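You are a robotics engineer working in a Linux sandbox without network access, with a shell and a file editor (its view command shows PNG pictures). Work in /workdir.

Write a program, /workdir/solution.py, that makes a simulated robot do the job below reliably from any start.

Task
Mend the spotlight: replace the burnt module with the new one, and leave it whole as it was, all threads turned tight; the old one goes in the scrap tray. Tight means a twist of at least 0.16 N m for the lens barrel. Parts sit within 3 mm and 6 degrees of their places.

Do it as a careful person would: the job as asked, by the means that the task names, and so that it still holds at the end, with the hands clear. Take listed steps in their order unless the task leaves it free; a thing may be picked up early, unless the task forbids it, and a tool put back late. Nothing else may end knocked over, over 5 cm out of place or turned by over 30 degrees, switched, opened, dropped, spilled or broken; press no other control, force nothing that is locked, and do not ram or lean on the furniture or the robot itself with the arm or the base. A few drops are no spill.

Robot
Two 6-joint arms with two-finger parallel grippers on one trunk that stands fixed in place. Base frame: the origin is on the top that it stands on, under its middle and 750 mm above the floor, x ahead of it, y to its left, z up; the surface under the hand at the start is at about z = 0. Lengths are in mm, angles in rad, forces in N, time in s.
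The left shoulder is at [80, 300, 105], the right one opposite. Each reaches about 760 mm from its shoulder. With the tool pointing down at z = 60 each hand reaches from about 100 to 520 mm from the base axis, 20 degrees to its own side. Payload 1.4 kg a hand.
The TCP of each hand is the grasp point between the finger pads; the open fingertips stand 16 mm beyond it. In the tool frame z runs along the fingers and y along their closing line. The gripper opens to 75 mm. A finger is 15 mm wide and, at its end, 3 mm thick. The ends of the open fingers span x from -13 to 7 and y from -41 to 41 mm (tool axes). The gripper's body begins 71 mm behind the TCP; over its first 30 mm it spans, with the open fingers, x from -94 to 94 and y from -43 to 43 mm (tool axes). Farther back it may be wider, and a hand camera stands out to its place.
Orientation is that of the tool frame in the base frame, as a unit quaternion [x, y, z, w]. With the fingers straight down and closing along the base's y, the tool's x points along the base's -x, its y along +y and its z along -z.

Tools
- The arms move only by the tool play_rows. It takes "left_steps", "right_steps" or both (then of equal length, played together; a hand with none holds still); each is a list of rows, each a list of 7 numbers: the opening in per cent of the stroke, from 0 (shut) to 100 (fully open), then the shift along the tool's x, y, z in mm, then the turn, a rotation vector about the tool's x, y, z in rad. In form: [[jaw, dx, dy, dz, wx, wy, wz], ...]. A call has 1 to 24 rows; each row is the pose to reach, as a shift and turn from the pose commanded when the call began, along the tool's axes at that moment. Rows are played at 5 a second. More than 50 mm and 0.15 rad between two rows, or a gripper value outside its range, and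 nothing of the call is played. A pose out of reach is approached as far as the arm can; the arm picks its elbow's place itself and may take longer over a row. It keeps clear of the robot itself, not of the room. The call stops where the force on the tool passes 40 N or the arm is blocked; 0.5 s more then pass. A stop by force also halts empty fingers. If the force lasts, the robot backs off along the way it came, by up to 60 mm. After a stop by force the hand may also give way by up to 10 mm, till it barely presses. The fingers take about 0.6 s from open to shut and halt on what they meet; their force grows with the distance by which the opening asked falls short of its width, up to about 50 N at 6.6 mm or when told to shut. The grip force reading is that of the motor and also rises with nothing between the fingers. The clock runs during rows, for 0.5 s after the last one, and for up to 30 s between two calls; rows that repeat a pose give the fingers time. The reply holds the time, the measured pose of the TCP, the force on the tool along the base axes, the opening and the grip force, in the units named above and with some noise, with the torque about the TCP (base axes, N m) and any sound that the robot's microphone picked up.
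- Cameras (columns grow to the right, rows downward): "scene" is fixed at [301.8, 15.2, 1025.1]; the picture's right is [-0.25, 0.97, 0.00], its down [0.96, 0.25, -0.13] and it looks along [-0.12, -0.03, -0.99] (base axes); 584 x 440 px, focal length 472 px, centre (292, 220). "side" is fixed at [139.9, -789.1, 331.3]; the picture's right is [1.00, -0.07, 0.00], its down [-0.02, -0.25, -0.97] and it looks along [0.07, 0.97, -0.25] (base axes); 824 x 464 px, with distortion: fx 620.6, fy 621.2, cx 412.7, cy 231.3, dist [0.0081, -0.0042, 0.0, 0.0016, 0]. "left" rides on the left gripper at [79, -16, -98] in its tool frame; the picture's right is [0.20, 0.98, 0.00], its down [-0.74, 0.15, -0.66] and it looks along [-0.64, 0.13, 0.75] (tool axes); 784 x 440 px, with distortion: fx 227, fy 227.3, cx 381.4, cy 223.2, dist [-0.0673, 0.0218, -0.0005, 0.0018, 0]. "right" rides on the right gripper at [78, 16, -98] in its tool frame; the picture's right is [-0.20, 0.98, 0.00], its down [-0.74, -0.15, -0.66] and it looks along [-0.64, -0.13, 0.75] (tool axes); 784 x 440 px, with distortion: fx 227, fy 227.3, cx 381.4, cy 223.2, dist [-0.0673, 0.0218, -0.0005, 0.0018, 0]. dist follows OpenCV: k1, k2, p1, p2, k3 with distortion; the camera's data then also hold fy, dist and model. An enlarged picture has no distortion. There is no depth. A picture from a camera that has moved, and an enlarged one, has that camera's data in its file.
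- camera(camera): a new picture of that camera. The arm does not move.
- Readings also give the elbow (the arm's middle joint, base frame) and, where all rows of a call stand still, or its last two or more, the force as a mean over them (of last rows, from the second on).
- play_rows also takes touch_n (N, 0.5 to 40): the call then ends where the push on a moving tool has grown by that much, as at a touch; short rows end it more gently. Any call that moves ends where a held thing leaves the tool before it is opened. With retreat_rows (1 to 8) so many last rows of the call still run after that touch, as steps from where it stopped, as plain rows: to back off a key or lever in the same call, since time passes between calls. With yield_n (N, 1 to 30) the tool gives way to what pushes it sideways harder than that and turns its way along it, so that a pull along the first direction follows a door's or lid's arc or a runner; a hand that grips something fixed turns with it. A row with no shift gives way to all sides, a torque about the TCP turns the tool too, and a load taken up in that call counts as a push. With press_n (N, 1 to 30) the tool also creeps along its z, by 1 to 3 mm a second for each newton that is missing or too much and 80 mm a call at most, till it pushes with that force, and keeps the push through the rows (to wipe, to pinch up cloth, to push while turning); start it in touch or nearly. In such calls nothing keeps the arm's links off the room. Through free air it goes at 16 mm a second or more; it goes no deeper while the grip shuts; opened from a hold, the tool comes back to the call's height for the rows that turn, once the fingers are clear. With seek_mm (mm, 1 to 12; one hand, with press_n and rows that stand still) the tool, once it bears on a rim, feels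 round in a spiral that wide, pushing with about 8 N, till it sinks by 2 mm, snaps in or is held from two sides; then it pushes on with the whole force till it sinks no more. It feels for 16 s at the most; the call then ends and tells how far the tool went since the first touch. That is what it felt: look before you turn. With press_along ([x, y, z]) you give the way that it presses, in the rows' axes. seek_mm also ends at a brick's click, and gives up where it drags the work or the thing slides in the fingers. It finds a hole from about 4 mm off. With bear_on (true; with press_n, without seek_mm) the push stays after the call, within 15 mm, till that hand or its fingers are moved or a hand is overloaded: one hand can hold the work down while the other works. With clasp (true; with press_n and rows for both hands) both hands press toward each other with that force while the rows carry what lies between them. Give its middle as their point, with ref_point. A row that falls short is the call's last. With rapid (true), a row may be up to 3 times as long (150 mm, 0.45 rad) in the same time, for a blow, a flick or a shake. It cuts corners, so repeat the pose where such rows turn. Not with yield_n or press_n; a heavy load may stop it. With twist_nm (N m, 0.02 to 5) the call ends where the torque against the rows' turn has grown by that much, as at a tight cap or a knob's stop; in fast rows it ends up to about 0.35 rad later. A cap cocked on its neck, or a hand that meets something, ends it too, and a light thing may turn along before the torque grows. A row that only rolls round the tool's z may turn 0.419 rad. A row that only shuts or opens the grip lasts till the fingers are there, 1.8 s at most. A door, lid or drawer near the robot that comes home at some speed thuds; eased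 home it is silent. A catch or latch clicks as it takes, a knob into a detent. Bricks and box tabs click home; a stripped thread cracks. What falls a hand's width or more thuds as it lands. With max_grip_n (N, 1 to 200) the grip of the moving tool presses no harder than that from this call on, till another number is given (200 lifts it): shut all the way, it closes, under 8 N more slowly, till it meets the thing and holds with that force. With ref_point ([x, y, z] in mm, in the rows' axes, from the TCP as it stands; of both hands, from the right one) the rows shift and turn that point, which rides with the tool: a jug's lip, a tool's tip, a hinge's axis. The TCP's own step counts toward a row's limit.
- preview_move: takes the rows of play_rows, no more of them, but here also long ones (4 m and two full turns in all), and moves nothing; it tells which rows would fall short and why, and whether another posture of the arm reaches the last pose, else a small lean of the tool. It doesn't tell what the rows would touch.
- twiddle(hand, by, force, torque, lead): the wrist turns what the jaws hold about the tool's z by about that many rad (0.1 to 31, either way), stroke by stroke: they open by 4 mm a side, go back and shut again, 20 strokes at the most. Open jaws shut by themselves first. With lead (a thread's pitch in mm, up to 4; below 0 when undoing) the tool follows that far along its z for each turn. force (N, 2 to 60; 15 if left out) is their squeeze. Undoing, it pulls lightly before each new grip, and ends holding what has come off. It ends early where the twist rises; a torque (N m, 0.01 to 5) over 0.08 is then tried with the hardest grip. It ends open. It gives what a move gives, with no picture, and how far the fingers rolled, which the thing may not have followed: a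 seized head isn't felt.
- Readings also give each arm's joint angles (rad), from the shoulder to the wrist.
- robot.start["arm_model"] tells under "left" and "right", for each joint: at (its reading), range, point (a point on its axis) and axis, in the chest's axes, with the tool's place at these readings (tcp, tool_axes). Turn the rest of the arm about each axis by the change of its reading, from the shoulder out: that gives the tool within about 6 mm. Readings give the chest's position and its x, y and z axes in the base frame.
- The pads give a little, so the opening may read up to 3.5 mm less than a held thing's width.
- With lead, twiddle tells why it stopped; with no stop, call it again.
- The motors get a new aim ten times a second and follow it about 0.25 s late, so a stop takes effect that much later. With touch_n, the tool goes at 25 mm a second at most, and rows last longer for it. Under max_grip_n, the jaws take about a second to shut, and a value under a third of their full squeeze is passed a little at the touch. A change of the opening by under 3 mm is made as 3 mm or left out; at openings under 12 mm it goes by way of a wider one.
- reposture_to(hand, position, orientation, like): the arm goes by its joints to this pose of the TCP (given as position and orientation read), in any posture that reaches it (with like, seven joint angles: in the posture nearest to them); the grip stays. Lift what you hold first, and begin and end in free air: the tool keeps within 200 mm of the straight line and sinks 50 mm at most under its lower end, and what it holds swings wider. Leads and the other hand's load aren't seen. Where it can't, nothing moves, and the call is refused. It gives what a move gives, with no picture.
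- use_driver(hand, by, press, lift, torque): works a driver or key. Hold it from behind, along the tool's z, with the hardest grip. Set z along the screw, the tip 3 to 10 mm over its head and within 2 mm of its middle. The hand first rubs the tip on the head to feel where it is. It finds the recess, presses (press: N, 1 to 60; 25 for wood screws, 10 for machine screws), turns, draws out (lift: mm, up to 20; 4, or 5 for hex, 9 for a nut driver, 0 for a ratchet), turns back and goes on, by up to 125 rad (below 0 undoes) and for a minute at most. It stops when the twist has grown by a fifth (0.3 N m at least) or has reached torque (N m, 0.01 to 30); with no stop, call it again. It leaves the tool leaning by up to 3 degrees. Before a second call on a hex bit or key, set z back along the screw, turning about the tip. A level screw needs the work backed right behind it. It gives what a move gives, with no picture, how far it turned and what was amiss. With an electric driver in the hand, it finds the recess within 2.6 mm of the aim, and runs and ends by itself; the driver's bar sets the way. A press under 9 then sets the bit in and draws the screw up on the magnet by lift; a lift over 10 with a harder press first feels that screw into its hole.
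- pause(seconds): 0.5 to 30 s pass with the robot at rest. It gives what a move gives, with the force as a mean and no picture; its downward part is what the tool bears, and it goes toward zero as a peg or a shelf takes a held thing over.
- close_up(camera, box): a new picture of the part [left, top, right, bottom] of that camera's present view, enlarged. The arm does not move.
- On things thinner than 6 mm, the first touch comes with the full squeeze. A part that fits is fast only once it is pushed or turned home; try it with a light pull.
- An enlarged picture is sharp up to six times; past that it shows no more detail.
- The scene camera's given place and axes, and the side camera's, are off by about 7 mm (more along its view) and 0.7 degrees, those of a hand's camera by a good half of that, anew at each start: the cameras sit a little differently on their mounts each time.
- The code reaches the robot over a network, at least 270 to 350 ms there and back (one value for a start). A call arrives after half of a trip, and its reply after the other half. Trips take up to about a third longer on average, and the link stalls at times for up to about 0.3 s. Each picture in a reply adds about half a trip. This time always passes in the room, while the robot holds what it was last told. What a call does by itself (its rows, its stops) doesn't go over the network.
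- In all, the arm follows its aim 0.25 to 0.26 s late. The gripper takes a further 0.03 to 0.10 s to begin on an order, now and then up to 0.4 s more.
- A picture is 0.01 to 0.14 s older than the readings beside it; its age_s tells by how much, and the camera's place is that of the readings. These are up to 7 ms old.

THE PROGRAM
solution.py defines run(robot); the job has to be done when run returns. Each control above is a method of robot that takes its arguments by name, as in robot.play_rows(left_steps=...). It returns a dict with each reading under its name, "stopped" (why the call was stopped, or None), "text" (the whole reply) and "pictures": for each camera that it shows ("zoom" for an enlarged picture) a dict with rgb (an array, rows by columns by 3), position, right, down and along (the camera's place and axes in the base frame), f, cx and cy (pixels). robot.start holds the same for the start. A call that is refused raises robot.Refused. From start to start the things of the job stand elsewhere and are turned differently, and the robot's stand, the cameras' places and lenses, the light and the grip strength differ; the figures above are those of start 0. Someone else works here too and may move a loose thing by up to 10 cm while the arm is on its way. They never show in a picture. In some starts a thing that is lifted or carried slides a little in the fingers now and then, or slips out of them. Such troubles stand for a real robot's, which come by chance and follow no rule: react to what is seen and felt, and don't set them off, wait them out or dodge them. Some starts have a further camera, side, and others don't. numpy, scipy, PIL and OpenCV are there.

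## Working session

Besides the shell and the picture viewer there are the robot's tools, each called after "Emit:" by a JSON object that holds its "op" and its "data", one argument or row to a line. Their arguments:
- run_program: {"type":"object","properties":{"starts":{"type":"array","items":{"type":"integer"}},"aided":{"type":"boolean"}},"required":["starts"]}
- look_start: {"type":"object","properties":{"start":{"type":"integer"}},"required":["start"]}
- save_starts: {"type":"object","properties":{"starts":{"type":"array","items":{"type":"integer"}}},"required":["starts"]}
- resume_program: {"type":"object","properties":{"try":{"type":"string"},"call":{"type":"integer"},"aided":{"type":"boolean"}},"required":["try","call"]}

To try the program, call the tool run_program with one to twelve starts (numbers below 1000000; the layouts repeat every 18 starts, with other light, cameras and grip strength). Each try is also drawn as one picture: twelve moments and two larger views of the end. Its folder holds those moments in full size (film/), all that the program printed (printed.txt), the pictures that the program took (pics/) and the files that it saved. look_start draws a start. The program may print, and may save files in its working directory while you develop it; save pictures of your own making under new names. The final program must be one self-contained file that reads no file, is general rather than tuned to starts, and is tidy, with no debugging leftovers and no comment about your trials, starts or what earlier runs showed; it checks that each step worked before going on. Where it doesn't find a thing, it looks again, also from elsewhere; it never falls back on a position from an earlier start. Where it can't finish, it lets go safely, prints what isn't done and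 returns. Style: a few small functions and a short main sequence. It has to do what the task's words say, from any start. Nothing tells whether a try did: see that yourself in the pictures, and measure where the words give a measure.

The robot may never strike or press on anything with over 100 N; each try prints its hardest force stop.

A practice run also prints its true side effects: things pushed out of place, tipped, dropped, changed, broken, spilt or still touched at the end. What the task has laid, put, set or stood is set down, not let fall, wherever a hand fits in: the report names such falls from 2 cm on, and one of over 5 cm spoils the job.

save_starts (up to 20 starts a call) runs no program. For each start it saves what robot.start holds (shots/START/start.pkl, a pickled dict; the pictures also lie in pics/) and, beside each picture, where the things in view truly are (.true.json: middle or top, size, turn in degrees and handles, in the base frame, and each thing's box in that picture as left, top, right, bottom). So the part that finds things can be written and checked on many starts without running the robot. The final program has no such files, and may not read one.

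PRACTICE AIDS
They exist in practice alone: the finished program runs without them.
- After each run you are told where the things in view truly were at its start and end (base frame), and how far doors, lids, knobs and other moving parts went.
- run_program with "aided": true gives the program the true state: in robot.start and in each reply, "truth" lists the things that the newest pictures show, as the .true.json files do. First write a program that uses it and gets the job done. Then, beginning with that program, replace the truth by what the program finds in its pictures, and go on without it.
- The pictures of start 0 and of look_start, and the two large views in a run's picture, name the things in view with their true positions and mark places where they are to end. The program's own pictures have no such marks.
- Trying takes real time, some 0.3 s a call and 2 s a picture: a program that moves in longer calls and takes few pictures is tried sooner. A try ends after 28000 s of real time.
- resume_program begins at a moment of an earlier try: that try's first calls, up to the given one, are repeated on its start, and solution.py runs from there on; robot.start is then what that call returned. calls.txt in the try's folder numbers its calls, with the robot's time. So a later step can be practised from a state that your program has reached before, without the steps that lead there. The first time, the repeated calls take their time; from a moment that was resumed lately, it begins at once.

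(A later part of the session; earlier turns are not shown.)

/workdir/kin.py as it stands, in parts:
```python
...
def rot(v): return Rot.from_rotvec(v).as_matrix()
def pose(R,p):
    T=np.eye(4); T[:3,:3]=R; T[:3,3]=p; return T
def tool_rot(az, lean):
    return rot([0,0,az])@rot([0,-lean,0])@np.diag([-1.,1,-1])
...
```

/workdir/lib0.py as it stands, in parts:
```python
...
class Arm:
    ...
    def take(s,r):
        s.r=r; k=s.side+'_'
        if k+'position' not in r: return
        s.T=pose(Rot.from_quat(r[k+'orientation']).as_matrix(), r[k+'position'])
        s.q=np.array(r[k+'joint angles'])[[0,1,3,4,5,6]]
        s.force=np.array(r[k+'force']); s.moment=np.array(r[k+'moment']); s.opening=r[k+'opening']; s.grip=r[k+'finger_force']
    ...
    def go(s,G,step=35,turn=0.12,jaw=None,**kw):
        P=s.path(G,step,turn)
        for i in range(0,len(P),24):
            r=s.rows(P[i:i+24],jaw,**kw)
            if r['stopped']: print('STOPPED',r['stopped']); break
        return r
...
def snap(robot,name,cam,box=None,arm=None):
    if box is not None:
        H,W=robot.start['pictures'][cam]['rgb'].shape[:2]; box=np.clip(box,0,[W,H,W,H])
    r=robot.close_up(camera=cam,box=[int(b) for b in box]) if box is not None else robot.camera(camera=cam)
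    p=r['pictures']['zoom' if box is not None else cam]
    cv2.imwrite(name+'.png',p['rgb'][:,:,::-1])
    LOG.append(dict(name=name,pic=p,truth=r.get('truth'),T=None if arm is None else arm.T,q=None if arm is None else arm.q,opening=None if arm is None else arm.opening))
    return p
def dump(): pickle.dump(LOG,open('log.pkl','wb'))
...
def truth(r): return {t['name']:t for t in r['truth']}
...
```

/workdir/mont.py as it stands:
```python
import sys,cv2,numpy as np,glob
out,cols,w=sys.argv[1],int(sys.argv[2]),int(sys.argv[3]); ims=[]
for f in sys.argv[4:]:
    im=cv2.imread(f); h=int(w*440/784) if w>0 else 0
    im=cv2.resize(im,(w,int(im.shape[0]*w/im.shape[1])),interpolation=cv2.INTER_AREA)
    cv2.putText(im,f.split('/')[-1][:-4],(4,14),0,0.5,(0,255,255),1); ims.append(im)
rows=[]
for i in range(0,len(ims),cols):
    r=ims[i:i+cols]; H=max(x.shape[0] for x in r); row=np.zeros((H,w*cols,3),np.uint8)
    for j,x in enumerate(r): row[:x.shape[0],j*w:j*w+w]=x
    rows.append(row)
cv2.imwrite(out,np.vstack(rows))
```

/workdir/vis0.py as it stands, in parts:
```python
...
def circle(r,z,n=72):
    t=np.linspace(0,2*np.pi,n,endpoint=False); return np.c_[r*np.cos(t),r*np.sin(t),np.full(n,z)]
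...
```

View /workdir/v/a.png

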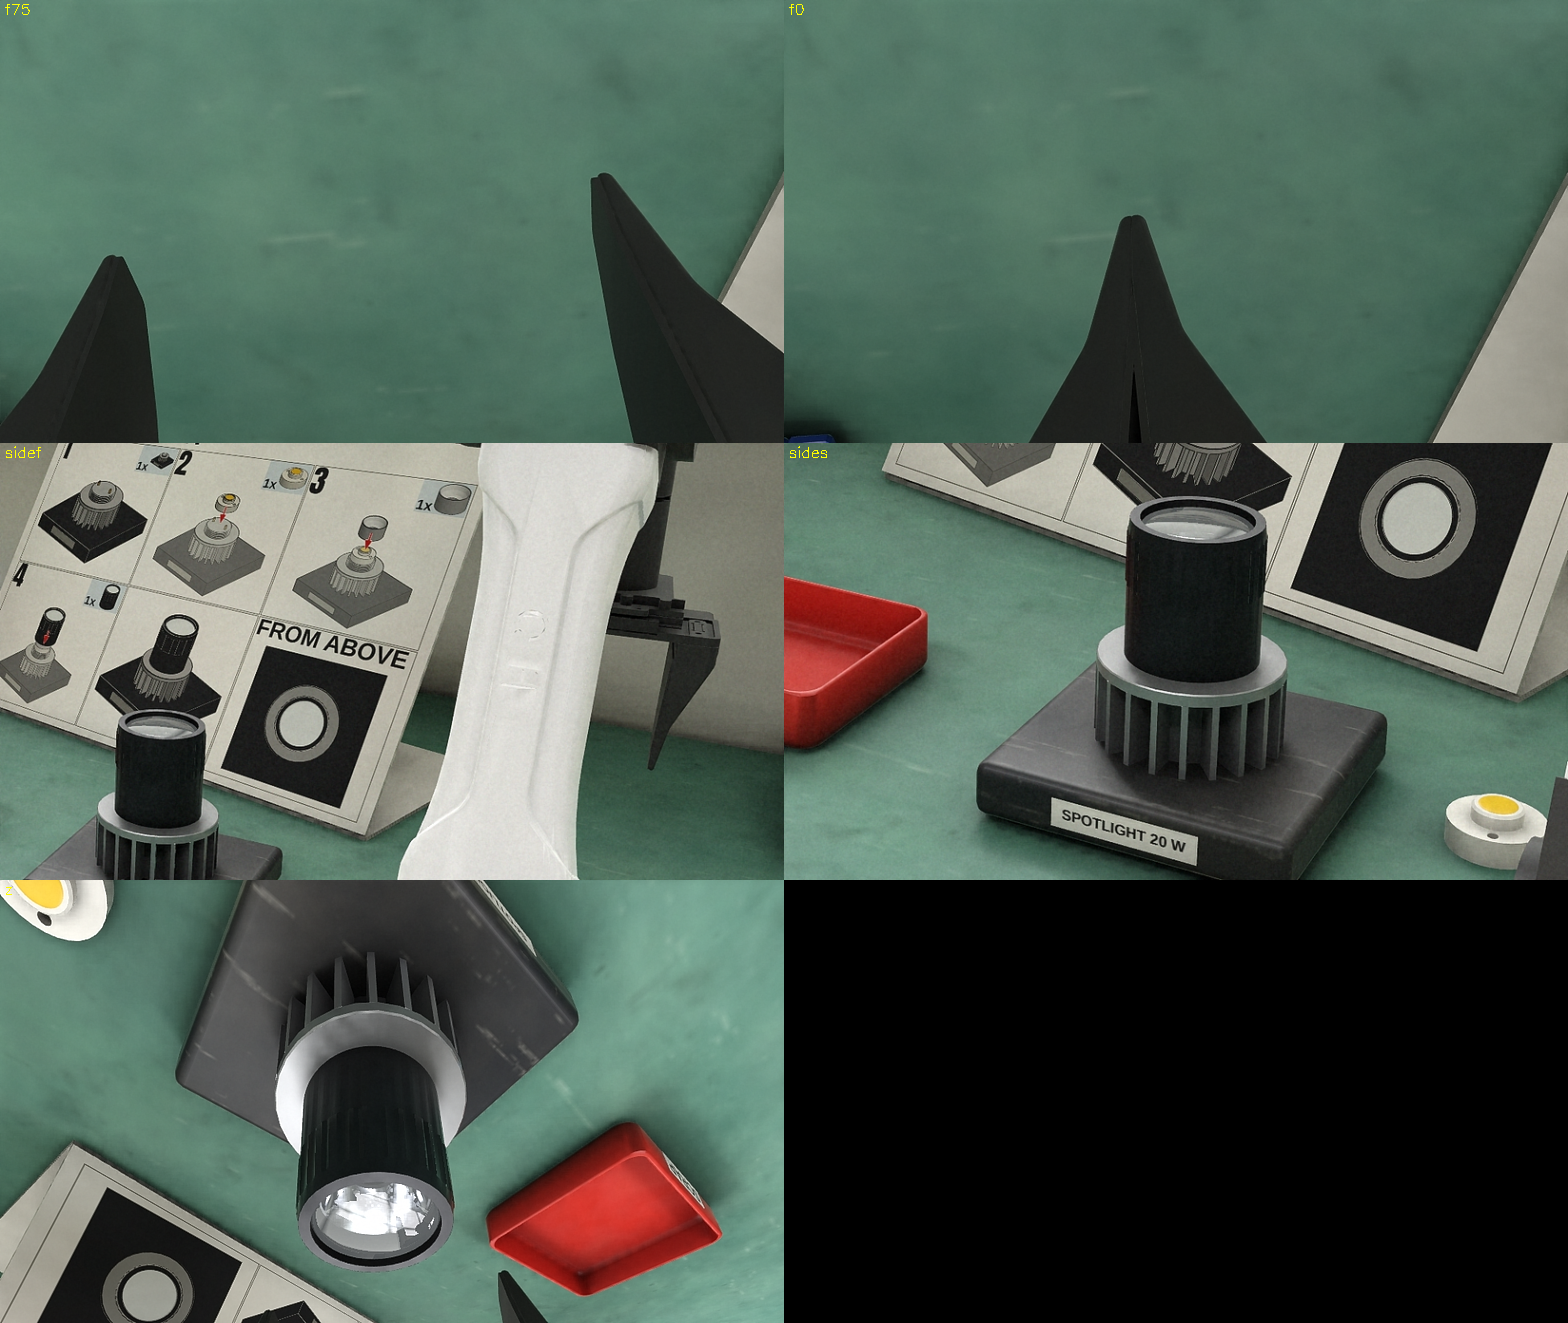

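```bash
cd /workdir; cat > trk.py <<'EOF'
import numpy as np, cv2
from scipy.ndimage import map_coordinates
Z=np.array([0.,0,1])
BRIGHT=np.array([1,1,1])/3.; DARK=-BRIGHT; NOT_GREEN=np.array([1.,-1,0]); YELLOW=np.array([.25,.25,-.5]); ANY=np.zeros(3)
def app(T,X): return np.asarray(X,float)@T[:3,:3].T+T[:3,3]
def inv(T): return np.linalg.inv(T)
class Shot:
    def __init__(s,p):
        s.rgb=p['rgb']; s.im=cv2.GaussianBlur(p['rgb'].astype(np.float32),(0,0),0.8)
        s.f=p['f']; s.c=np.array([p['cx'],p['cy']])-0.5; s.size=np.array(s.rgb.shape[1::-1])
        s.pose=pose(Rot.from_matrix(np.array([p['right'],p['down'],p['along']]).T).as_matrix(),p['position'])
    def pix(s,X): return X[...,:2]/X[...,2:]*s.f+s.c
    def sample(s,u):
        u=u.astype(np.float32); return cv2.remap(s.im,u[...,0],u[...,1],cv2.INTER_LINEAR,borderMode=cv2.BORDER_REPLICATE)
# an edge: rows of [point(3), tangent(3), outward(3), colour step(3), id]
def rows(P,T,O,step,tag=0):
    n=len(P); b=lambda v:np.broadcast_to(v,(n,3)); return np.c_[P,b(T),b(O),b(step),np.full(n,tag)]
def rim(r,z,step,n=60,at=(0,0),tag=0):
    t=np.linspace(0,2*np.pi,n,endpoint=False); o=np.c_[np.cos(t),np.sin(t),0*t]
    return rows(o*r+[at[0],at[1],z],np.cross(Z,o),o,step,tag)
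def flanks(eye,r,z0,z1,step,n=10,at=(0,0),tag=0):
    e=eye[:2]-at; a=np.arctan2(e[1],e[0]); b=np.arccos(min(1,r/np.hypot(*e))); out=[]
    for t in (a-b,a+b):
        o=np.array([np.cos(t),np.sin(t),0]); out.append(rows(o*r+[at[0],at[1],0]+np.linspace(z0,z1,n)[:,None]*Z,Z,o,step,tag))
    return np.vstack(out)
def facing(E,eye): return ((eye-E[:,:3])*E[:,6:9]).sum(1)/np.linalg.norm((eye-E[:,:3])[:,:2],axis=1)
def plate(eye,h=65,z=22,rho=3,n=25,tag=0):
    out=[]
    for o in np.array([[1.,0,0],[0,1,0],[-1,0,0],[0,-1,0]]):
        t=np.cross(Z,o); near=eye@o>h
        c=o*(h-rho)+Z*(rho if near else z-rho); v=eye-c; v=v-(v@t)*t; v/=np.linalg.norm(v)
        m=(v@Z)*o-(v@o)*Z
        out.append(rows(c+rho*m+np.linspace(-56,56,n)[:,None]*t,t,m,NOT_GREEN,tag+near))
    return np.vstack(out)
def hidden(P,eye,r,z0,z1):
    d=eye-P; dz=np.where(abs(d[:,2])<1e-6,1e-6,d[:,2]); ta,tb=(z0-P[:,2])/dz,(z1-P[:,2])/dz
    lo,hi=np.maximum(np.minimum(ta,tb),0),np.minimum(np.maximum(ta,tb),1)
    t=np.clip(-(P[:,:2]*d[:,:2]).sum(1)/((d[:,:2]**2).sum(1)+1e-9),lo,hi)
    return (lo<hi)&(np.linalg.norm(P[:,:2]+t[:,None]*d[:,:2],axis=1)<r)
def unhidden(E,eye,*solids):
    for s in solids: E=E[~hidden(E[:,:3],eye,*s)]
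    return E
def layout(shot,T,E):
    X=app(T,E[:,:3]); u=shot.pix(X)
    t=shot.pix(X+0.1*E[:,3:6]@T[:3,:3].T)-u; n=np.c_[t[:,1],-t[:,0]]/(np.linalg.norm(t,axis=1)[:,None]+1e-9)
    n*=np.sign(((shot.pix(X+0.1*E[:,6:9]@T[:3,:3].T)-u)*n).sum(1))[:,None]
    ok=(X[:,2]>20)&(u>3).all(1)&(u<shot.size-4).all(1)
    return X[ok],u[ok],n[ok],E[ok]
def response(d,step):
    r=(d*step).sum(-1); return np.where(np.abs(step).sum(-1)>0,r,np.linalg.norm(d,axis=-1)/1.7)
def probe(shot,u,n,E,w):
    s=np.arange(-w-1.5,w+1.6,0.5); t=np.c_[-n[:,1],n[:,0]]
    prof=sum(shot.sample(u[:,None]+s[None,:,None]*n[:,None]+k*t[:,None]) for k in (-1.5,0,1.5))/3
    r=response(prof[:,:-4]-prof[:,4:],E[:,None,9:12]); s=s[2:-2]
    a,b,c=r[:,:-2],r[:,1:-1],r[:,2:]; s=s[1:-1]
    score=np.where((b>=a)&(b>c)&(b>3),np.sqrt(np.minimum(abs(b),40))*np.exp(-0.7*(s/w)**2),0); k=score.argmax(1); i=np.arange(len(u))
    a,b,c=a[i,k],b[i,k],c[i,k]
    return s[k]+0.25*(a-c)/np.minimum(a-2*b+c,-1e-6),np.where(score[i,k]>0,np.minimum(b/12,1),0)
def coarse(shot,T,model,span):
    X,u,n,E=layout(shot,T,model(inv(T)[:3,3])); k=max(2.,span/18)
    im=cv2.GaussianBlur(shot.im,(0,0),k*0.6); g=np.arange(-span,span+1,k); S=np.stack(np.meshgrid(g,g),-1).reshape(-1,2)
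    get=lambda v:cv2.remap(im,v[...,0].astype(np.float32),v[...,1].astype(np.float32),cv2.INTER_LINEAR,borderMode=cv2.BORDER_REPLICATE)
    v=u[None]+S[:,None]; t=np.c_[-n[:,1],n[:,0]]
    r=response(get(v-k*n)-get(v+k*n),E[None,:,9:12])-np.linalg.norm(get(v-k*t)-get(v+k*t),axis=-1)/1.7
    s=S[np.clip(r,0,15).mean(1).argmax()]
    a=X.mean(0); b=np.r_[(shot.pix(a)+s-shot.c)/shot.f,1]
    w=np.cross(a/np.linalg.norm(a),b/np.linalg.norm(b))
    return pose(rot(w),np.zeros(3))@T
def fit(shot,T,model,sig=(10,10,10,.1,.1,.1),widths=(16,10,6,4,3,2,2),mask=None,prior=None):
    T0=T if prior is None else prior; W=1/np.array(sig)**2
    for w in widths:
        E=model(inv(T)[:3,3]); X,u,n,E=layout(shot,T,E)
        if mask is not None: k=mask(X); X,u,n,E=X[k],u[k],n[k],E[k]
        d,q=probe(shot,u,n,E,w); goal=u+d[:,None]*n
        for _ in range(4):
            X=app(T,E[:,:3]); res=((goal-shot.pix(X))*n).sum(1)
            g=np.c_[n,-(n*X[:,:2]).sum(1)/X[:,2]]*shot.f/X[:,2:]@T[:3,:3]
            J=np.c_[g,np.cross(E[:,:3],g)]; s=max(0.6,w/4); k=q/(1+(res/s)**2)**2/s**2/4
            D=inv(T)@T0; e0=np.r_[D[:3,3],Rot.from_matrix(D[:3,:3]).as_rotvec()]
            H=J.T@(J*k[:,None])+np.diag(W); x=np.linalg.solve(H,J.T@(k*res)+W*e0)
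            T=T@pose(rot(x[3:]),x[:3])
    good=(q>0.3)&(abs(res)<1.2)
    return T,dict(share=good.mean(),n=len(good),rms=np.sqrt((res[good]**2).mean()),u=goal,good=good,E=E,res=res,J=J,nrm=n,sd=np.sqrt(np.diag(np.linalg.inv(H))),q=q)
def overlay(shot,*infos,k=1):
    im=cv2.resize(shot.rgb[:,:,::-1],None,fx=k,fy=k,interpolation=cv2.INTER_CUBIC)
    for i in infos:
        for u,n,r,g in zip(i['u'],i['nrm'],i['res'],i['good']):
            cv2.circle(im,tuple(int(v) for v in ((u-n*r+.5)*k-.5)*16),18,(0,255,0) if g else (0,0,255),-1,cv2.LINE_AA,4)
    return im
EOF
cat > t1.py <<'EOF'
exec(open('kin.py').read()); exec(open('trk.py').read()); import pickle
np.set_printoptions(suppress=True,linewidth=200,precision=2)
G=dict(h=65,z=22,rho=3,rf=38,zf=62,zf0=58,rb=26,zb=120,rr=26.8)
def model(eye,G=G):
    top=rim(G['rf'],G['zf'],BRIGHT,90,tag=2); low=rim(G['rf'],G['zf0'],ANY,90,tag=3); foot=rim(G['rb'],62,DARK,60,tag=4); lip=rim(G['rb'],G['zb'],ANY,60,tag=5)
    E=np.vstack([unhidden(plate(eye,G['h'],G['z'],G['rho']),eye,(40,22,63)),top,low[facing(low,eye)>.3]])
    return np.vstack([unhidden(E,eye,(29,63,122)),foot[facing(foot,eye)>.1],lip,flanks(eye,G['rb'],66,85,DARK,tag=6),flanks(eye,G['rr'],95,112,DARK,tag=7)])
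if __name__=='__main__':
  B=pose(rot([0,0,np.radians(-87)]),[264,-79,0])
  L=pickle.load(open('runs/003_start6/log.pkl','rb'))+pickle.load(open('runs/005_start6/log.pkl','rb'))
  for e in L:
    if e['name'] not in('z','sides','z0','z1','z2','z3','z4','z5'): continue
    s=Shot(e['pic']); T0=inv(s.pose)@B; T=coarse(s,T0,model,s.f*0.12); T,i=fit(s,T,model)
    C=B@inv(T); Tt=C@inv(s.pose)@e['T']
    print(e['name'],i['share'].round(2),i['n'],i['rms'].round(2),'dp',Tt[:3,3]-e['T'][:3,3],'dR',np.degrees(Rot.from_matrix(Tt[:3,:3]@e['T'][:3,:3].T).as_rotvec()),[ (int(t),float(np.median(i['res'][i['E'][:,12]==t]).round(1))) for t in np.unique(i['E'][:,12])])
    cv2.imwrite('v/o_%s.png'%e['name'],overlay(s,i))
EOF
python3 t1.py; python3 mont.py v/a.png 2 784 v/o_z.png v/o_sides.png v/o_z3.png v/o_z4.png
```

```text
z0 0.62 89 0.42 dp [ 1.34  0.43 -1.53] dR [-3.28 -0.79  2.53] [(0, -0.0), (2, 0.1), (5, -0.3), (7, -0.0)]
z1 0.6 156 0.52 dp [-0.09 -0.43 -1.02] dR [-3.75 -0.4   3.28] [(0, 0.1), (2, -0.3), (4, 0.5), (5, -0.2), (6, 0.7), (7, 0.1)]
z2 0.53 172 0.53 dp [-3.66 -0.46 -1.76] dR [-1.49  2.03  3.07] [(0, 0.0), (2, -1.4), (4, -0.3), (5, -0.3), (6, 0.8), (7, -0.3)]
z3 0.76 161 0.37 dp [ 5.05 -0.8  -4.74] dR [ 0.12 -3.34  4.4 ] [(0, 0.1), (2, -2.1), (4, -0.2), (5, -0.1), (6, 1.0), (7, 0.1)]
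z4 0.67 245 0.49 dp [-1.37 -2.72 -1.96] dR [-0.29 -0.73  4.93] [(0, -0.0), (1, -0.1), (2, -0.7), (3, 0.3), (4, -1.4), (5, -0.0), (6, 1.8), (7, 1.0)]
z5 0.56 118 0.45 dp [ 0.69 -0.16  0.1 ] dR [-3.7  -0.52 -1.65] [(2, -0.9), (5, -0.4), (6, -0.1), (7, -0.0)]
sides 0.69 295 0.48 dp [-0.62  4.36 -0.93] dR [-0.62  0.5   0.29] [(0, -0.0), (1, 0.4), (2, -0.3), (3, 1.0), (4, -0.2), (5, -0.1), (6, -0.1), (7, 0.3)]
z 0.53 259 0.56 dp [-1.94 -4.89  0.61] dR [-1.27 -1.25  2.95] [(0, -0.4), (1, 0.3), (2, -0.3), (3, 0.1), (4, 0.6), (5, -1.2), (6, 0.8), (7, 0.0)]
```

View /workdir/v/a.png

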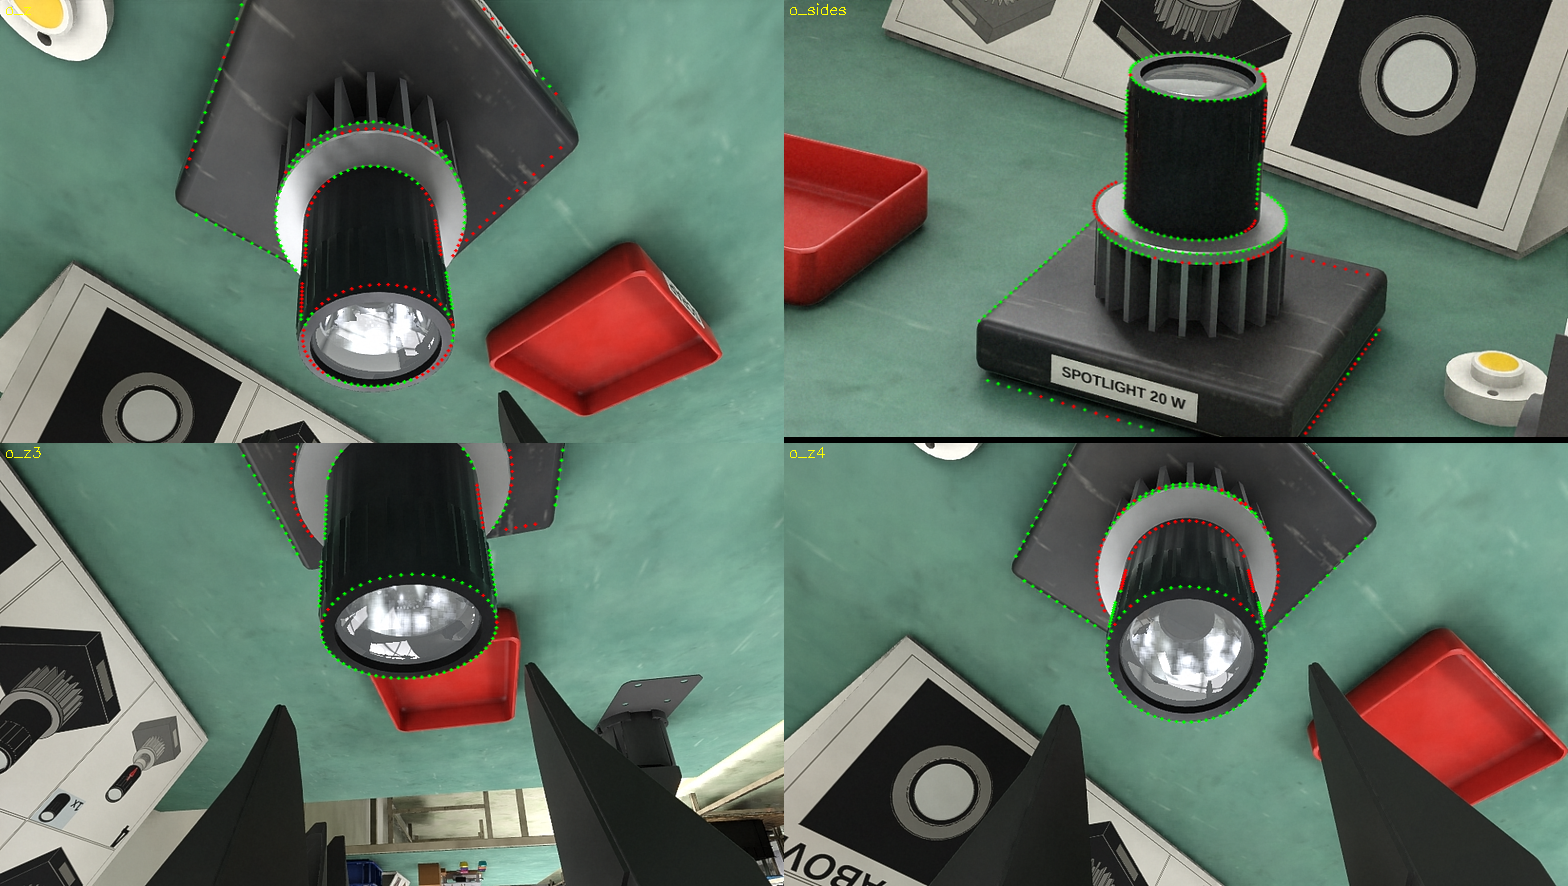

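```bash
cd /workdir; cat > geo.py <<'EOF'
def refine(views,model,G,free,widths=(10,8,6,5,4,3,3,2,2,2),sig=(50,50,50,.3,.3,.3)):
    """views: list of [shot,T]; joint fit of poses and dimensions"""
    for w in widths:
        A=np.eye(len(free))*0.01; b=np.zeros(len(free)); infos=[]
        for v in views:
            s,T=v[:2]; m=(lambda eye,G:model(eye,G,*v[2:]))
            T,i=fit(s,T,lambda e:m(e,G),sig=sig,widths=(w,)); v[1]=T; infos.append(i)
            eye=inv(T)[:3,3]; E0=m(eye,G); X=app(T,E0[:,:3]); u=s.pix(X); ok=(X[:,2]>20)&(u>3).all(1)&(u<s.size-4).all(1)
            X,u,n,E=layout(s,T,E0); d,q=probe(s,u,n,E,w)
            g=np.c_[n,-(n*X[:,:2]).sum(1)/X[:,2]]*s.f/X[:,2:]@T[:3,:3]; J=np.c_[g,np.cross(E[:,:3],g)]
            K=np.array([((m(eye,{**G,k:G[k]+1e-5})[ok,:3]-E[:,:3])/1e-5*g).sum(1) for k in free]).T
            sg=max(.7,w/2); k=q/(1+(d/sg)**2)**2
            P=np.linalg.inv(J.T@(J*k[:,None])+np.eye(6)*1e-6); B=K.T@(J*k[:,None])
            A+=K.T@(K*k[:,None])-B@P@B.T; b+=K.T@(k*d)-B@P@(J.T@(k*d))
        x=np.linalg.solve(A,b)
        for k,dx in zip(free,x): G[k]+=float(np.clip(dx,-1.5,1.5))
    print({k:round(G[k],2) for k in G}); print('sd',dict(zip(free,(np.sqrt(np.diag(np.linalg.inv(A)))*.5).round(2).tolist())))
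    return infos
EOF
cat > t2.py <<'EOF'
__name__='x'; exec(open('t1.py').read()); exec(open('geo.py').read())
B=pose(rot([0,0,np.radians(-87)]),[264,-79,0])
L=pickle.load(open('runs/003_start6/log.pkl','rb'))+pickle.load(open('runs/005_start6/log.pkl','rb'))
L=[e for e in L if e['name'] in('z','sides','z0','z1','z2','z3','z4','z5')]
G.update(z=24,rf=37,rb=26); V=[]
for e in L:
    s=Shot(e['pic']); T=coarse(s,inv(s.pose)@B,model,s.f*0.12); T,i=fit(s,T,model,widths=(16,16,10,10)); V.append([s,T])
I=refine(V,model,G,['z','rho','rf','zf0','rb','rr'],widths=(12,12,10,10,8,8,6,5,4,3,3,2,2,2))
for e,(s,T),i in zip(L,V,I):
    C=B@inv(T); Tt=C@inv(s.pose)@e['T']
    print(e['name'],i['share'].round(2),i['n'],i['rms'].round(2),'dp',Tt[:3,3]-e['T'][:3,3],'dR',np.degrees(Rot.from_matrix(Tt[:3,:3]@e['T'][:3,:3].T).as_rotvec()),[ (int(t),float(np.median(i['res'][i['E'][:,12]==t]).round(1))) for t in np.unique(i['E'][:,12])])
    cv2.imwrite('v/o_%s.png'%e['name'],overlay(s,i))
EOF
python3 t2.py
```

```text
{'h': 65, 'z': 28.57, 'rho': 7.96, 'rf': 37.67, 'zf': 62, 'zf0': 56.72, 'rb': 26.79, 'zb': 120, 'rr': 27.47}
sd {'z': 0.2, 'rho': 0.3, 'rf': 0.03, 'zf0': 0.05, 'rb': 0.03, 'rr': 0.03}
z0 0.65 91 0.51 dp [-10.    -5.9    0.33] dR [  0.05  -5.69 -14.41] [(0, 0.0), (2, -2.8), (5, -0.3), (7, 0.3)]
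z1 0.98 160 0.41 dp [-4.13 -4.45 -2.67] dR [-1.09 -3.32  4.43] [(0, 0.1), (2, -0.3), (4, 0.0), (5, -0.1), (6, 0.4), (7, 0.1)]
z2 0.98 181 0.43 dp [-10.3   -0.53  -3.07] dR [-1.99 -1.95  4.32] [(0, -0.1), (2, -0.5), (3, -1305325.7), (4, 0.0), (5, -0.0), (6, 0.4), (7, 0.2)]
z3 0.98 165 0.35 dp [ 4.6  -3.71 -2.85] dR [ 0.46 -3.68  4.6 ] [(0, -0.0), (2, 0.3), (4, -0.1), (5, -0.1), (6, 0.2), (7, -0.1)]
z4 0.89 246 0.37 dp [-2.71 -3.74  0.09] dR [ 0.22 -1.51  4.67] [(0, -0.0), (1, -1.9), (2, 0.2), (3, -0.1), (4, -0.1), (5, -0.3), (6, 0.2), (7, -0.1)]
z5 0.83 123 0.49 dp [-3.83 -4.75 -5.01] dR [-1.6  -4.64  1.55] [(2, 0.4), (4, -0.5), (5, -0.1), (6, 0.2), (7, -0.1)]
sides 0.79 295 0.4 dp [-8.66  0.66 -1.33] dR [ 0.5  -0.11 -0.33] [(0, -0.1), (1, -1.2), (2, 0.1), (3, 0.1), (4, 0.0), (5, 0.0), (6, 0.1), (7, -0.3)]
z 0.86 259 0.45 dp [-3.82 -4.73 -2.31] dR [-0.89 -3.11  4.51] [(0, 0.1), (1, -2.3), (2, 0.1), (3, 0.0), (4, -0.0), (5, -0.3), (6, 0.3), (7, 0.1)]
```

```bash
cd /workdir; cat > e3.py <<'EOF'
def box_of(a,mount,P,m=8):
    p=a.robot.start['pictures'][a.side]; C=a.T@mount; X=app(inv(C),P); u=X[:,:2]/X[:,2:]*p['f']+[p['cx'],p['cy']]
    return [*(u.min(0)-m),*(u.max(0)+m)]
def run(robot):
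    tr=truth(robot.start); S=np.array(tr['spotlight body']['centre']); S[2]=0; N=np.array(tr['new module']['centre']); N[2]=0
    arms={k:Arm(robot,k) for k in('left','right')}
    mounts={k:inv(a.T)@Shot(robot.start['pictures'][k]).pose for k,a in arms.items()}
    for k,a in arms.items():
        a.go(pose(tool_rot(0,0),a.T[:3,3]+[-120,0,30]))
        box=[290,165,500,283] if k=='right' else [263,165,473,283]
        a.take(robot.pause(seconds=0.5)); snap(robot,'f75'+k,k,box,arm=a)
        a.rows([a.cmd]*4,jaw=45); snap(robot,'f35'+k,k,box,arm=a); a.rows([a.cmd]*2,jaw=100)
    k='left' if S[1]>0 else 'right'; a=arms[k]; y0=300 if k=='left' else -300
    az=np.arctan2(S[1]-y0,S[0]-60)
    a.go(pose(tool_rot(0,0.4),a.T[:3,3]+[0,0,50]))
    for i,(lean,daz,z,back) in enumerate([(20,0,170,40),(10,35,150,20),(35,-30,150,60)]):
        b=az+np.radians(daz); G=pose(tool_rot(b,np.radians(lean)),S+[-back*np.cos(b),-back*np.sin(b),z])
        a.go(G); a.rows([G]*3)
        P=np.vstack([rim(75,0,ANY)[:,:3],rim(30,120,ANY)[:,:3]])+S
        snap(robot,'s%d'%i,k,box_of(a,mounts[k],P),arm=a)
        P=np.vstack([rim(40,55,ANY)[:,:3],rim(30,120,ANY)[:,:3]])+S
        snap(robot,'b%d'%i,k,box_of(a,mounts[k],P,12),arm=a)
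    a.go(pose(tool_rot(0,0.3),[280,y0,170]))
    k='left' if N[1]>0 else 'right'; a=arms[k]; y0=300 if k=='left' else -300
    az=np.arctan2(N[1]-y0,N[0]-60)
    a.go(pose(tool_rot(az,0.3),N+[0,0,170]))
    for i,(lean,z) in enumerate([(0,60),(20,45)]):
        G=pose(tool_rot(az,np.radians(lean)),N+[0,0,z]); a.go(G); a.rows([G]*3)
        snap(robot,'m%d'%i,k,box_of(a,mounts[k],rim(20,8,ANY)[:,:3]+N,18),arm=a)
    dump()
EOF
cat kin.py lib0.py trk.py e3.py > solution.py
```

```text
(no output)
```

Emit:
{"op": "run_program", "data": {
  "starts": [4,9,14,17],
  "aided": true
}}

```text
start 4: the program ran to its end; ended at 41 s after 33 calls; force stops 0; side effects: none; picture: runs/006_start4/film.png
truly, at the start (base frame, mm): spotlight body middle [274.0, -203.0, 41.0], turned -104.0 degrees; new module middle [316.0, 16.0, 9.0], turned 176.0 degrees; reflector cup middle [274.0, -203.0, 96.0], turned -104.0 degrees; lens barrel middle [274.0, -203.0, 91.0], turned -104.0 degrees; burnt module middle [274.0, -203.0, 83.0], turned -104.0 degrees; scrap top [255.0, 190.0, 4.0], turned -87.0 degrees; scrap tray middle [255.0, 190.0, 14.0], turned -87.0 degrees; blue tote middle [625.0, -500.0, 50.0], turned -91.0 degrees; leaflet middle [642.0, 0.0, 133.0], turned -85.0 degrees
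truly, at the end (base frame, mm): spotlight body middle [274.0, -203.0, 41.0], turned -104.0 degrees; new module middle [316.0, 16.0, 9.0], turned 176.0 degrees; reflector cup middle [274.0, -203.0, 96.0], turned -104.0 degrees; lens barrel middle [274.0, -203.0, 91.0], turned -104.0 degrees; burnt module middle [274.0, -203.0, 83.0], turned -104.0 degrees; scrap top [255.0, 190.0, 4.0], turned -87.0 degrees; scrap tray middle [255.0, 190.0, 14.0], turned -87.0 degrees; leaflet middle [642.0, 0.0, 133.0], turned -85.0 degrees; blue tote middle [625.0, -500.0, 50.0], turned -91.0 degrees

start 9: the program ran to its end; ended at 44 s after 33 calls; force stops 0; side effects: none; picture: runs/006_start9/film.png
truly, at the start (base frame, mm): spotlight body middle [181.0, -90.0, 41.0], turned -67.0 degrees; new module middle [369.0, -83.0, 9.0], turned 133.0 degrees; reflector cup middle [181.0, -90.0, 96.0], turned -67.0 degrees; lens barrel middle [181.0, -90.0, 91.0], turned -67.0 degrees; burnt module middle [181.0, -90.0, 83.0], turned -67.0 degrees; scrap top [305.0, 190.0, 4.0], turned -87.0 degrees; scrap tray middle [305.0, 190.0, 14.0], turned -87.0 degrees; leaflet middle [607.0, 60.0, 133.0], turned -107.0 degrees; blue tote middle [675.0, -500.0, 50.0], turned -91.0 degrees
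truly, at the end (base frame, mm): spotlight body middle [181.0, -90.0, 41.0], turned -67.0 degrees; new module middle [369.0, -83.0, 9.0], turned 133.0 degrees; reflector cup middle [181.0, -90.0, 96.0], turned -67.0 degrees; lens barrel middle [181.0, -90.0, 91.0], turned -67.0 degrees; burnt module middle [181.0, -90.0, 83.0], turned -67.0 degrees; scrap top [305.0, 190.0, 4.0], turned -87.0 degrees; scrap tray middle [305.0, 190.0, 14.0], turned -87.0 degrees; leaflet middle [607.0, 60.0, 133.0], turned -107.0 degrees

start 14: the program ran to its end; ended at 44 s after 33 calls; force stops 0; side effects: none; picture: runs/006_start14/film.png
truly, at the start (base frame, mm): spotlight body middle [209.0, 45.0, 41.0], turned -85.0 degrees; new module middle [230.0, -195.0, 9.0], turned 159.0 degrees; reflector cup middle [209.0, 45.0, 96.0], turned -85.0 degrees; lens barrel middle [209.0, 45.0, 91.0], turned -85.0 degrees; burnt module middle [209.0, 45.0, 83.0], turned -85.0 degrees; scrap top [305.0, 290.0, 4.0], turned -87.0 degrees; scrap tray middle [305.0, 290.0, 14.0], turned -87.0 degrees; blue tote middle [675.0, -400.0, 50.0], turned -91.0 degrees; leaflet middle [641.0, 98.0, 133.0], turned -101.0 degrees
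truly, at the end (base frame, mm): spotlight body middle [209.0, 45.0, 41.0], turned -85.0 degrees; new module middle [230.0, -195.0, 9.0], turned 159.0 degrees; reflector cup middle [209.0, 45.0, 96.0], turned -85.0 degrees; lens barrel middle [209.0, 45.0, 91.0], turned -85.0 degrees; burnt module middle [209.0, 45.0, 83.0], turned -85.0 degrees; scrap top [305.0, 290.0, 4.0], turned -87.0 degrees; scrap tray middle [305.0, 290.0, 14.0], turned -87.0 degrees; leaflet middle [641.0, 98.0, 133.0], turned -101.0 degrees

start 17: the program ran to its end; ended at 47 s after 33 calls; force stops 0; side effects: none; picture: runs/006_start17/film.png
truly, at the start (base frame, mm): spotlight body middle [286.0, 85.0, 41.0], turned -40.0 degrees; new module middle [441.0, -25.0, 9.0], turned -92.0 degrees; reflector cup middle [286.0, 85.0, 96.0], turned -40.0 degrees; lens barrel middle [286.0, 85.0, 91.0], turned -40.0 degrees; burnt module middle [286.0, 85.0, 83.0], turned -40.0 degrees; scrap top [305.0, 290.0, 4.0], turned -87.0 degrees; scrap tray middle [305.0, 290.0, 14.0], turned -87.0 degrees; blue tote middle [675.0, -400.0, 50.0], turned -91.0 degrees; leaflet middle [667.0, 32.0, 133.0], turned -90.0 degrees
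truly, at the end (base frame, mm): spotlight body middle [286.0, 85.0, 41.0], turned -40.0 degrees; new module middle [441.0, -25.0, 9.0], turned -92.0 degrees; reflector cup middle [286.0, 85.0, 96.0], turned -40.0 degrees; lens barrel middle [286.0, 85.0, 91.0], turned -40.0 degrees; burnt module middle [286.0, 85.0, 83.0], turned -40.0 degrees; scrap top [305.0, 290.0, 4.0], turned -87.0 degrees; scrap tray middle [305.0, 290.0, 14.0], turned -87.0 degrees; leaflet middle [667.0, 32.0, 133.0], turned -90.0 degrees; blue tote middle [675.0, -400.0, 50.0], turned -91.0 degrees
```

```bash
cd /workdir; ls runs; R=runs/006_start4; Q=runs/008_start14;  python3 mont.py v/a.png 3 560 $R/f75left.png $R/f35right.png $R/s0.png $R/b1.png $Q/s2.png $Q/b2.png $R/m0.png $R/m1.png $Q/m1.png
```

```text
002_start1
003_start6
004_start6
005_start6
006_start14
006_start17
006_start4
006_start9[ WARN:0@0.042] global loadsave.cpp:275 findDecoder imread_('runs/008_start14/s2.png'): can't open/read file: check file path/integrity
Traceback (most recent call last):
  File "/workdir/mont.py", line 5, in <module>
    im=cv2.resize(im,(w,int(im.shape[0]*w/im.shape[1])),interpolation=cv2.INTER_AREA)
                            ^^^^^^^^
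AttributeError: 'NoneType' object has no attribute 'shape'
```

View /workdir/v/a.png

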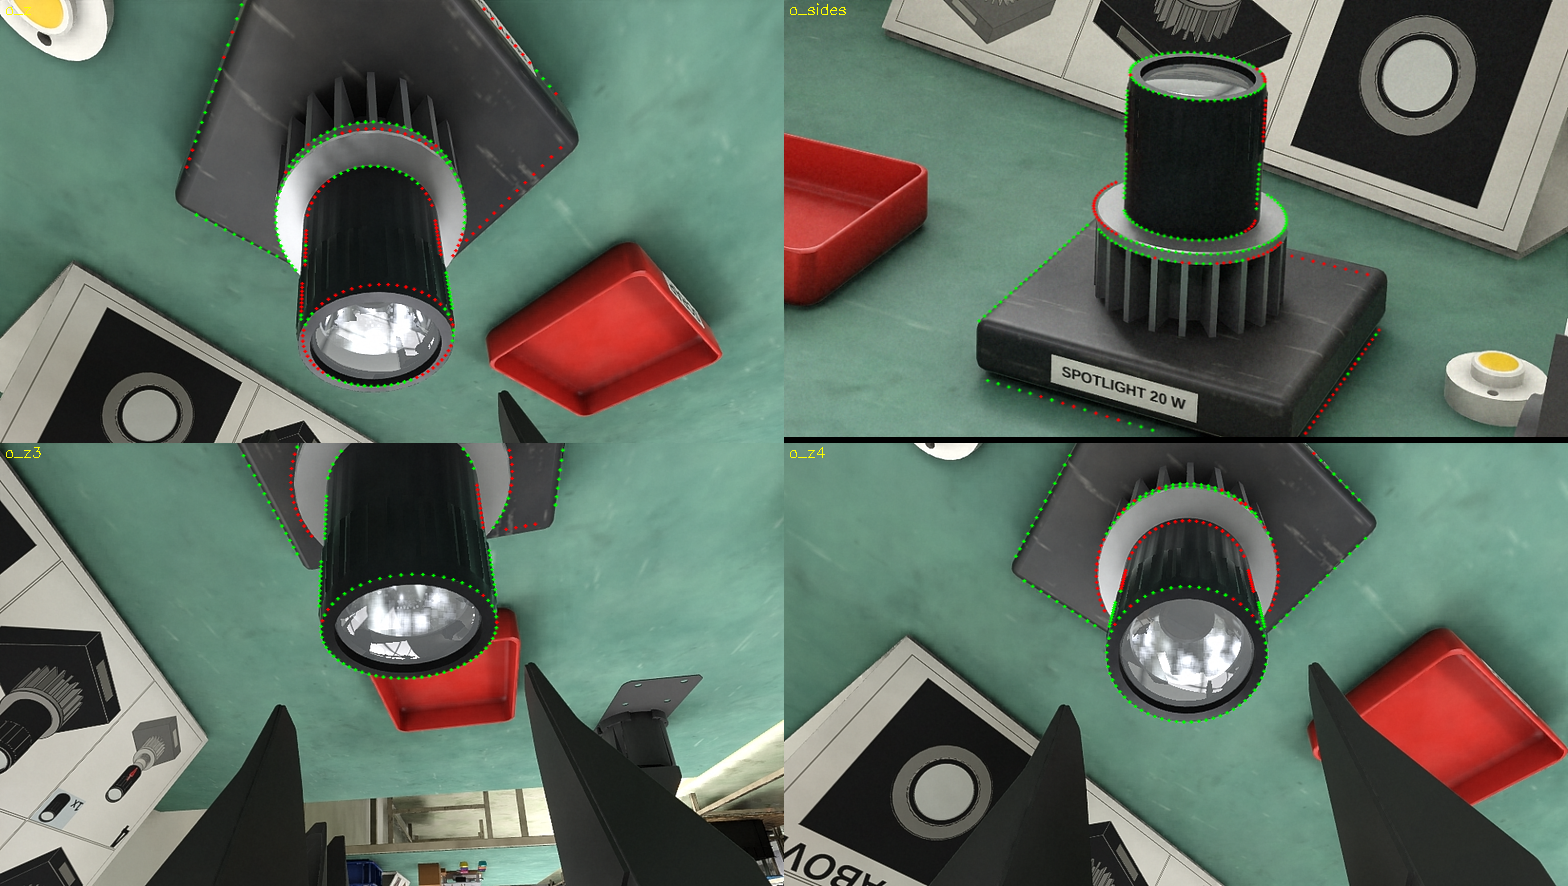

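```bash
cd /workdir; sed -i '1a import os\nif os.path.exists(sys.argv[1]): os.remove(sys.argv[1])' mont.py; R=runs/006_start4; Q=runs/006_start14;  python3 mont.py v/a.png 3 560 $R/f75left.png $R/f35right.png $R/s0.png $R/b1.png $Q/s2.png $Q/b2.png $R/m0.png $R/m1.png $Q/m1.png
```

```text
(no output)
```

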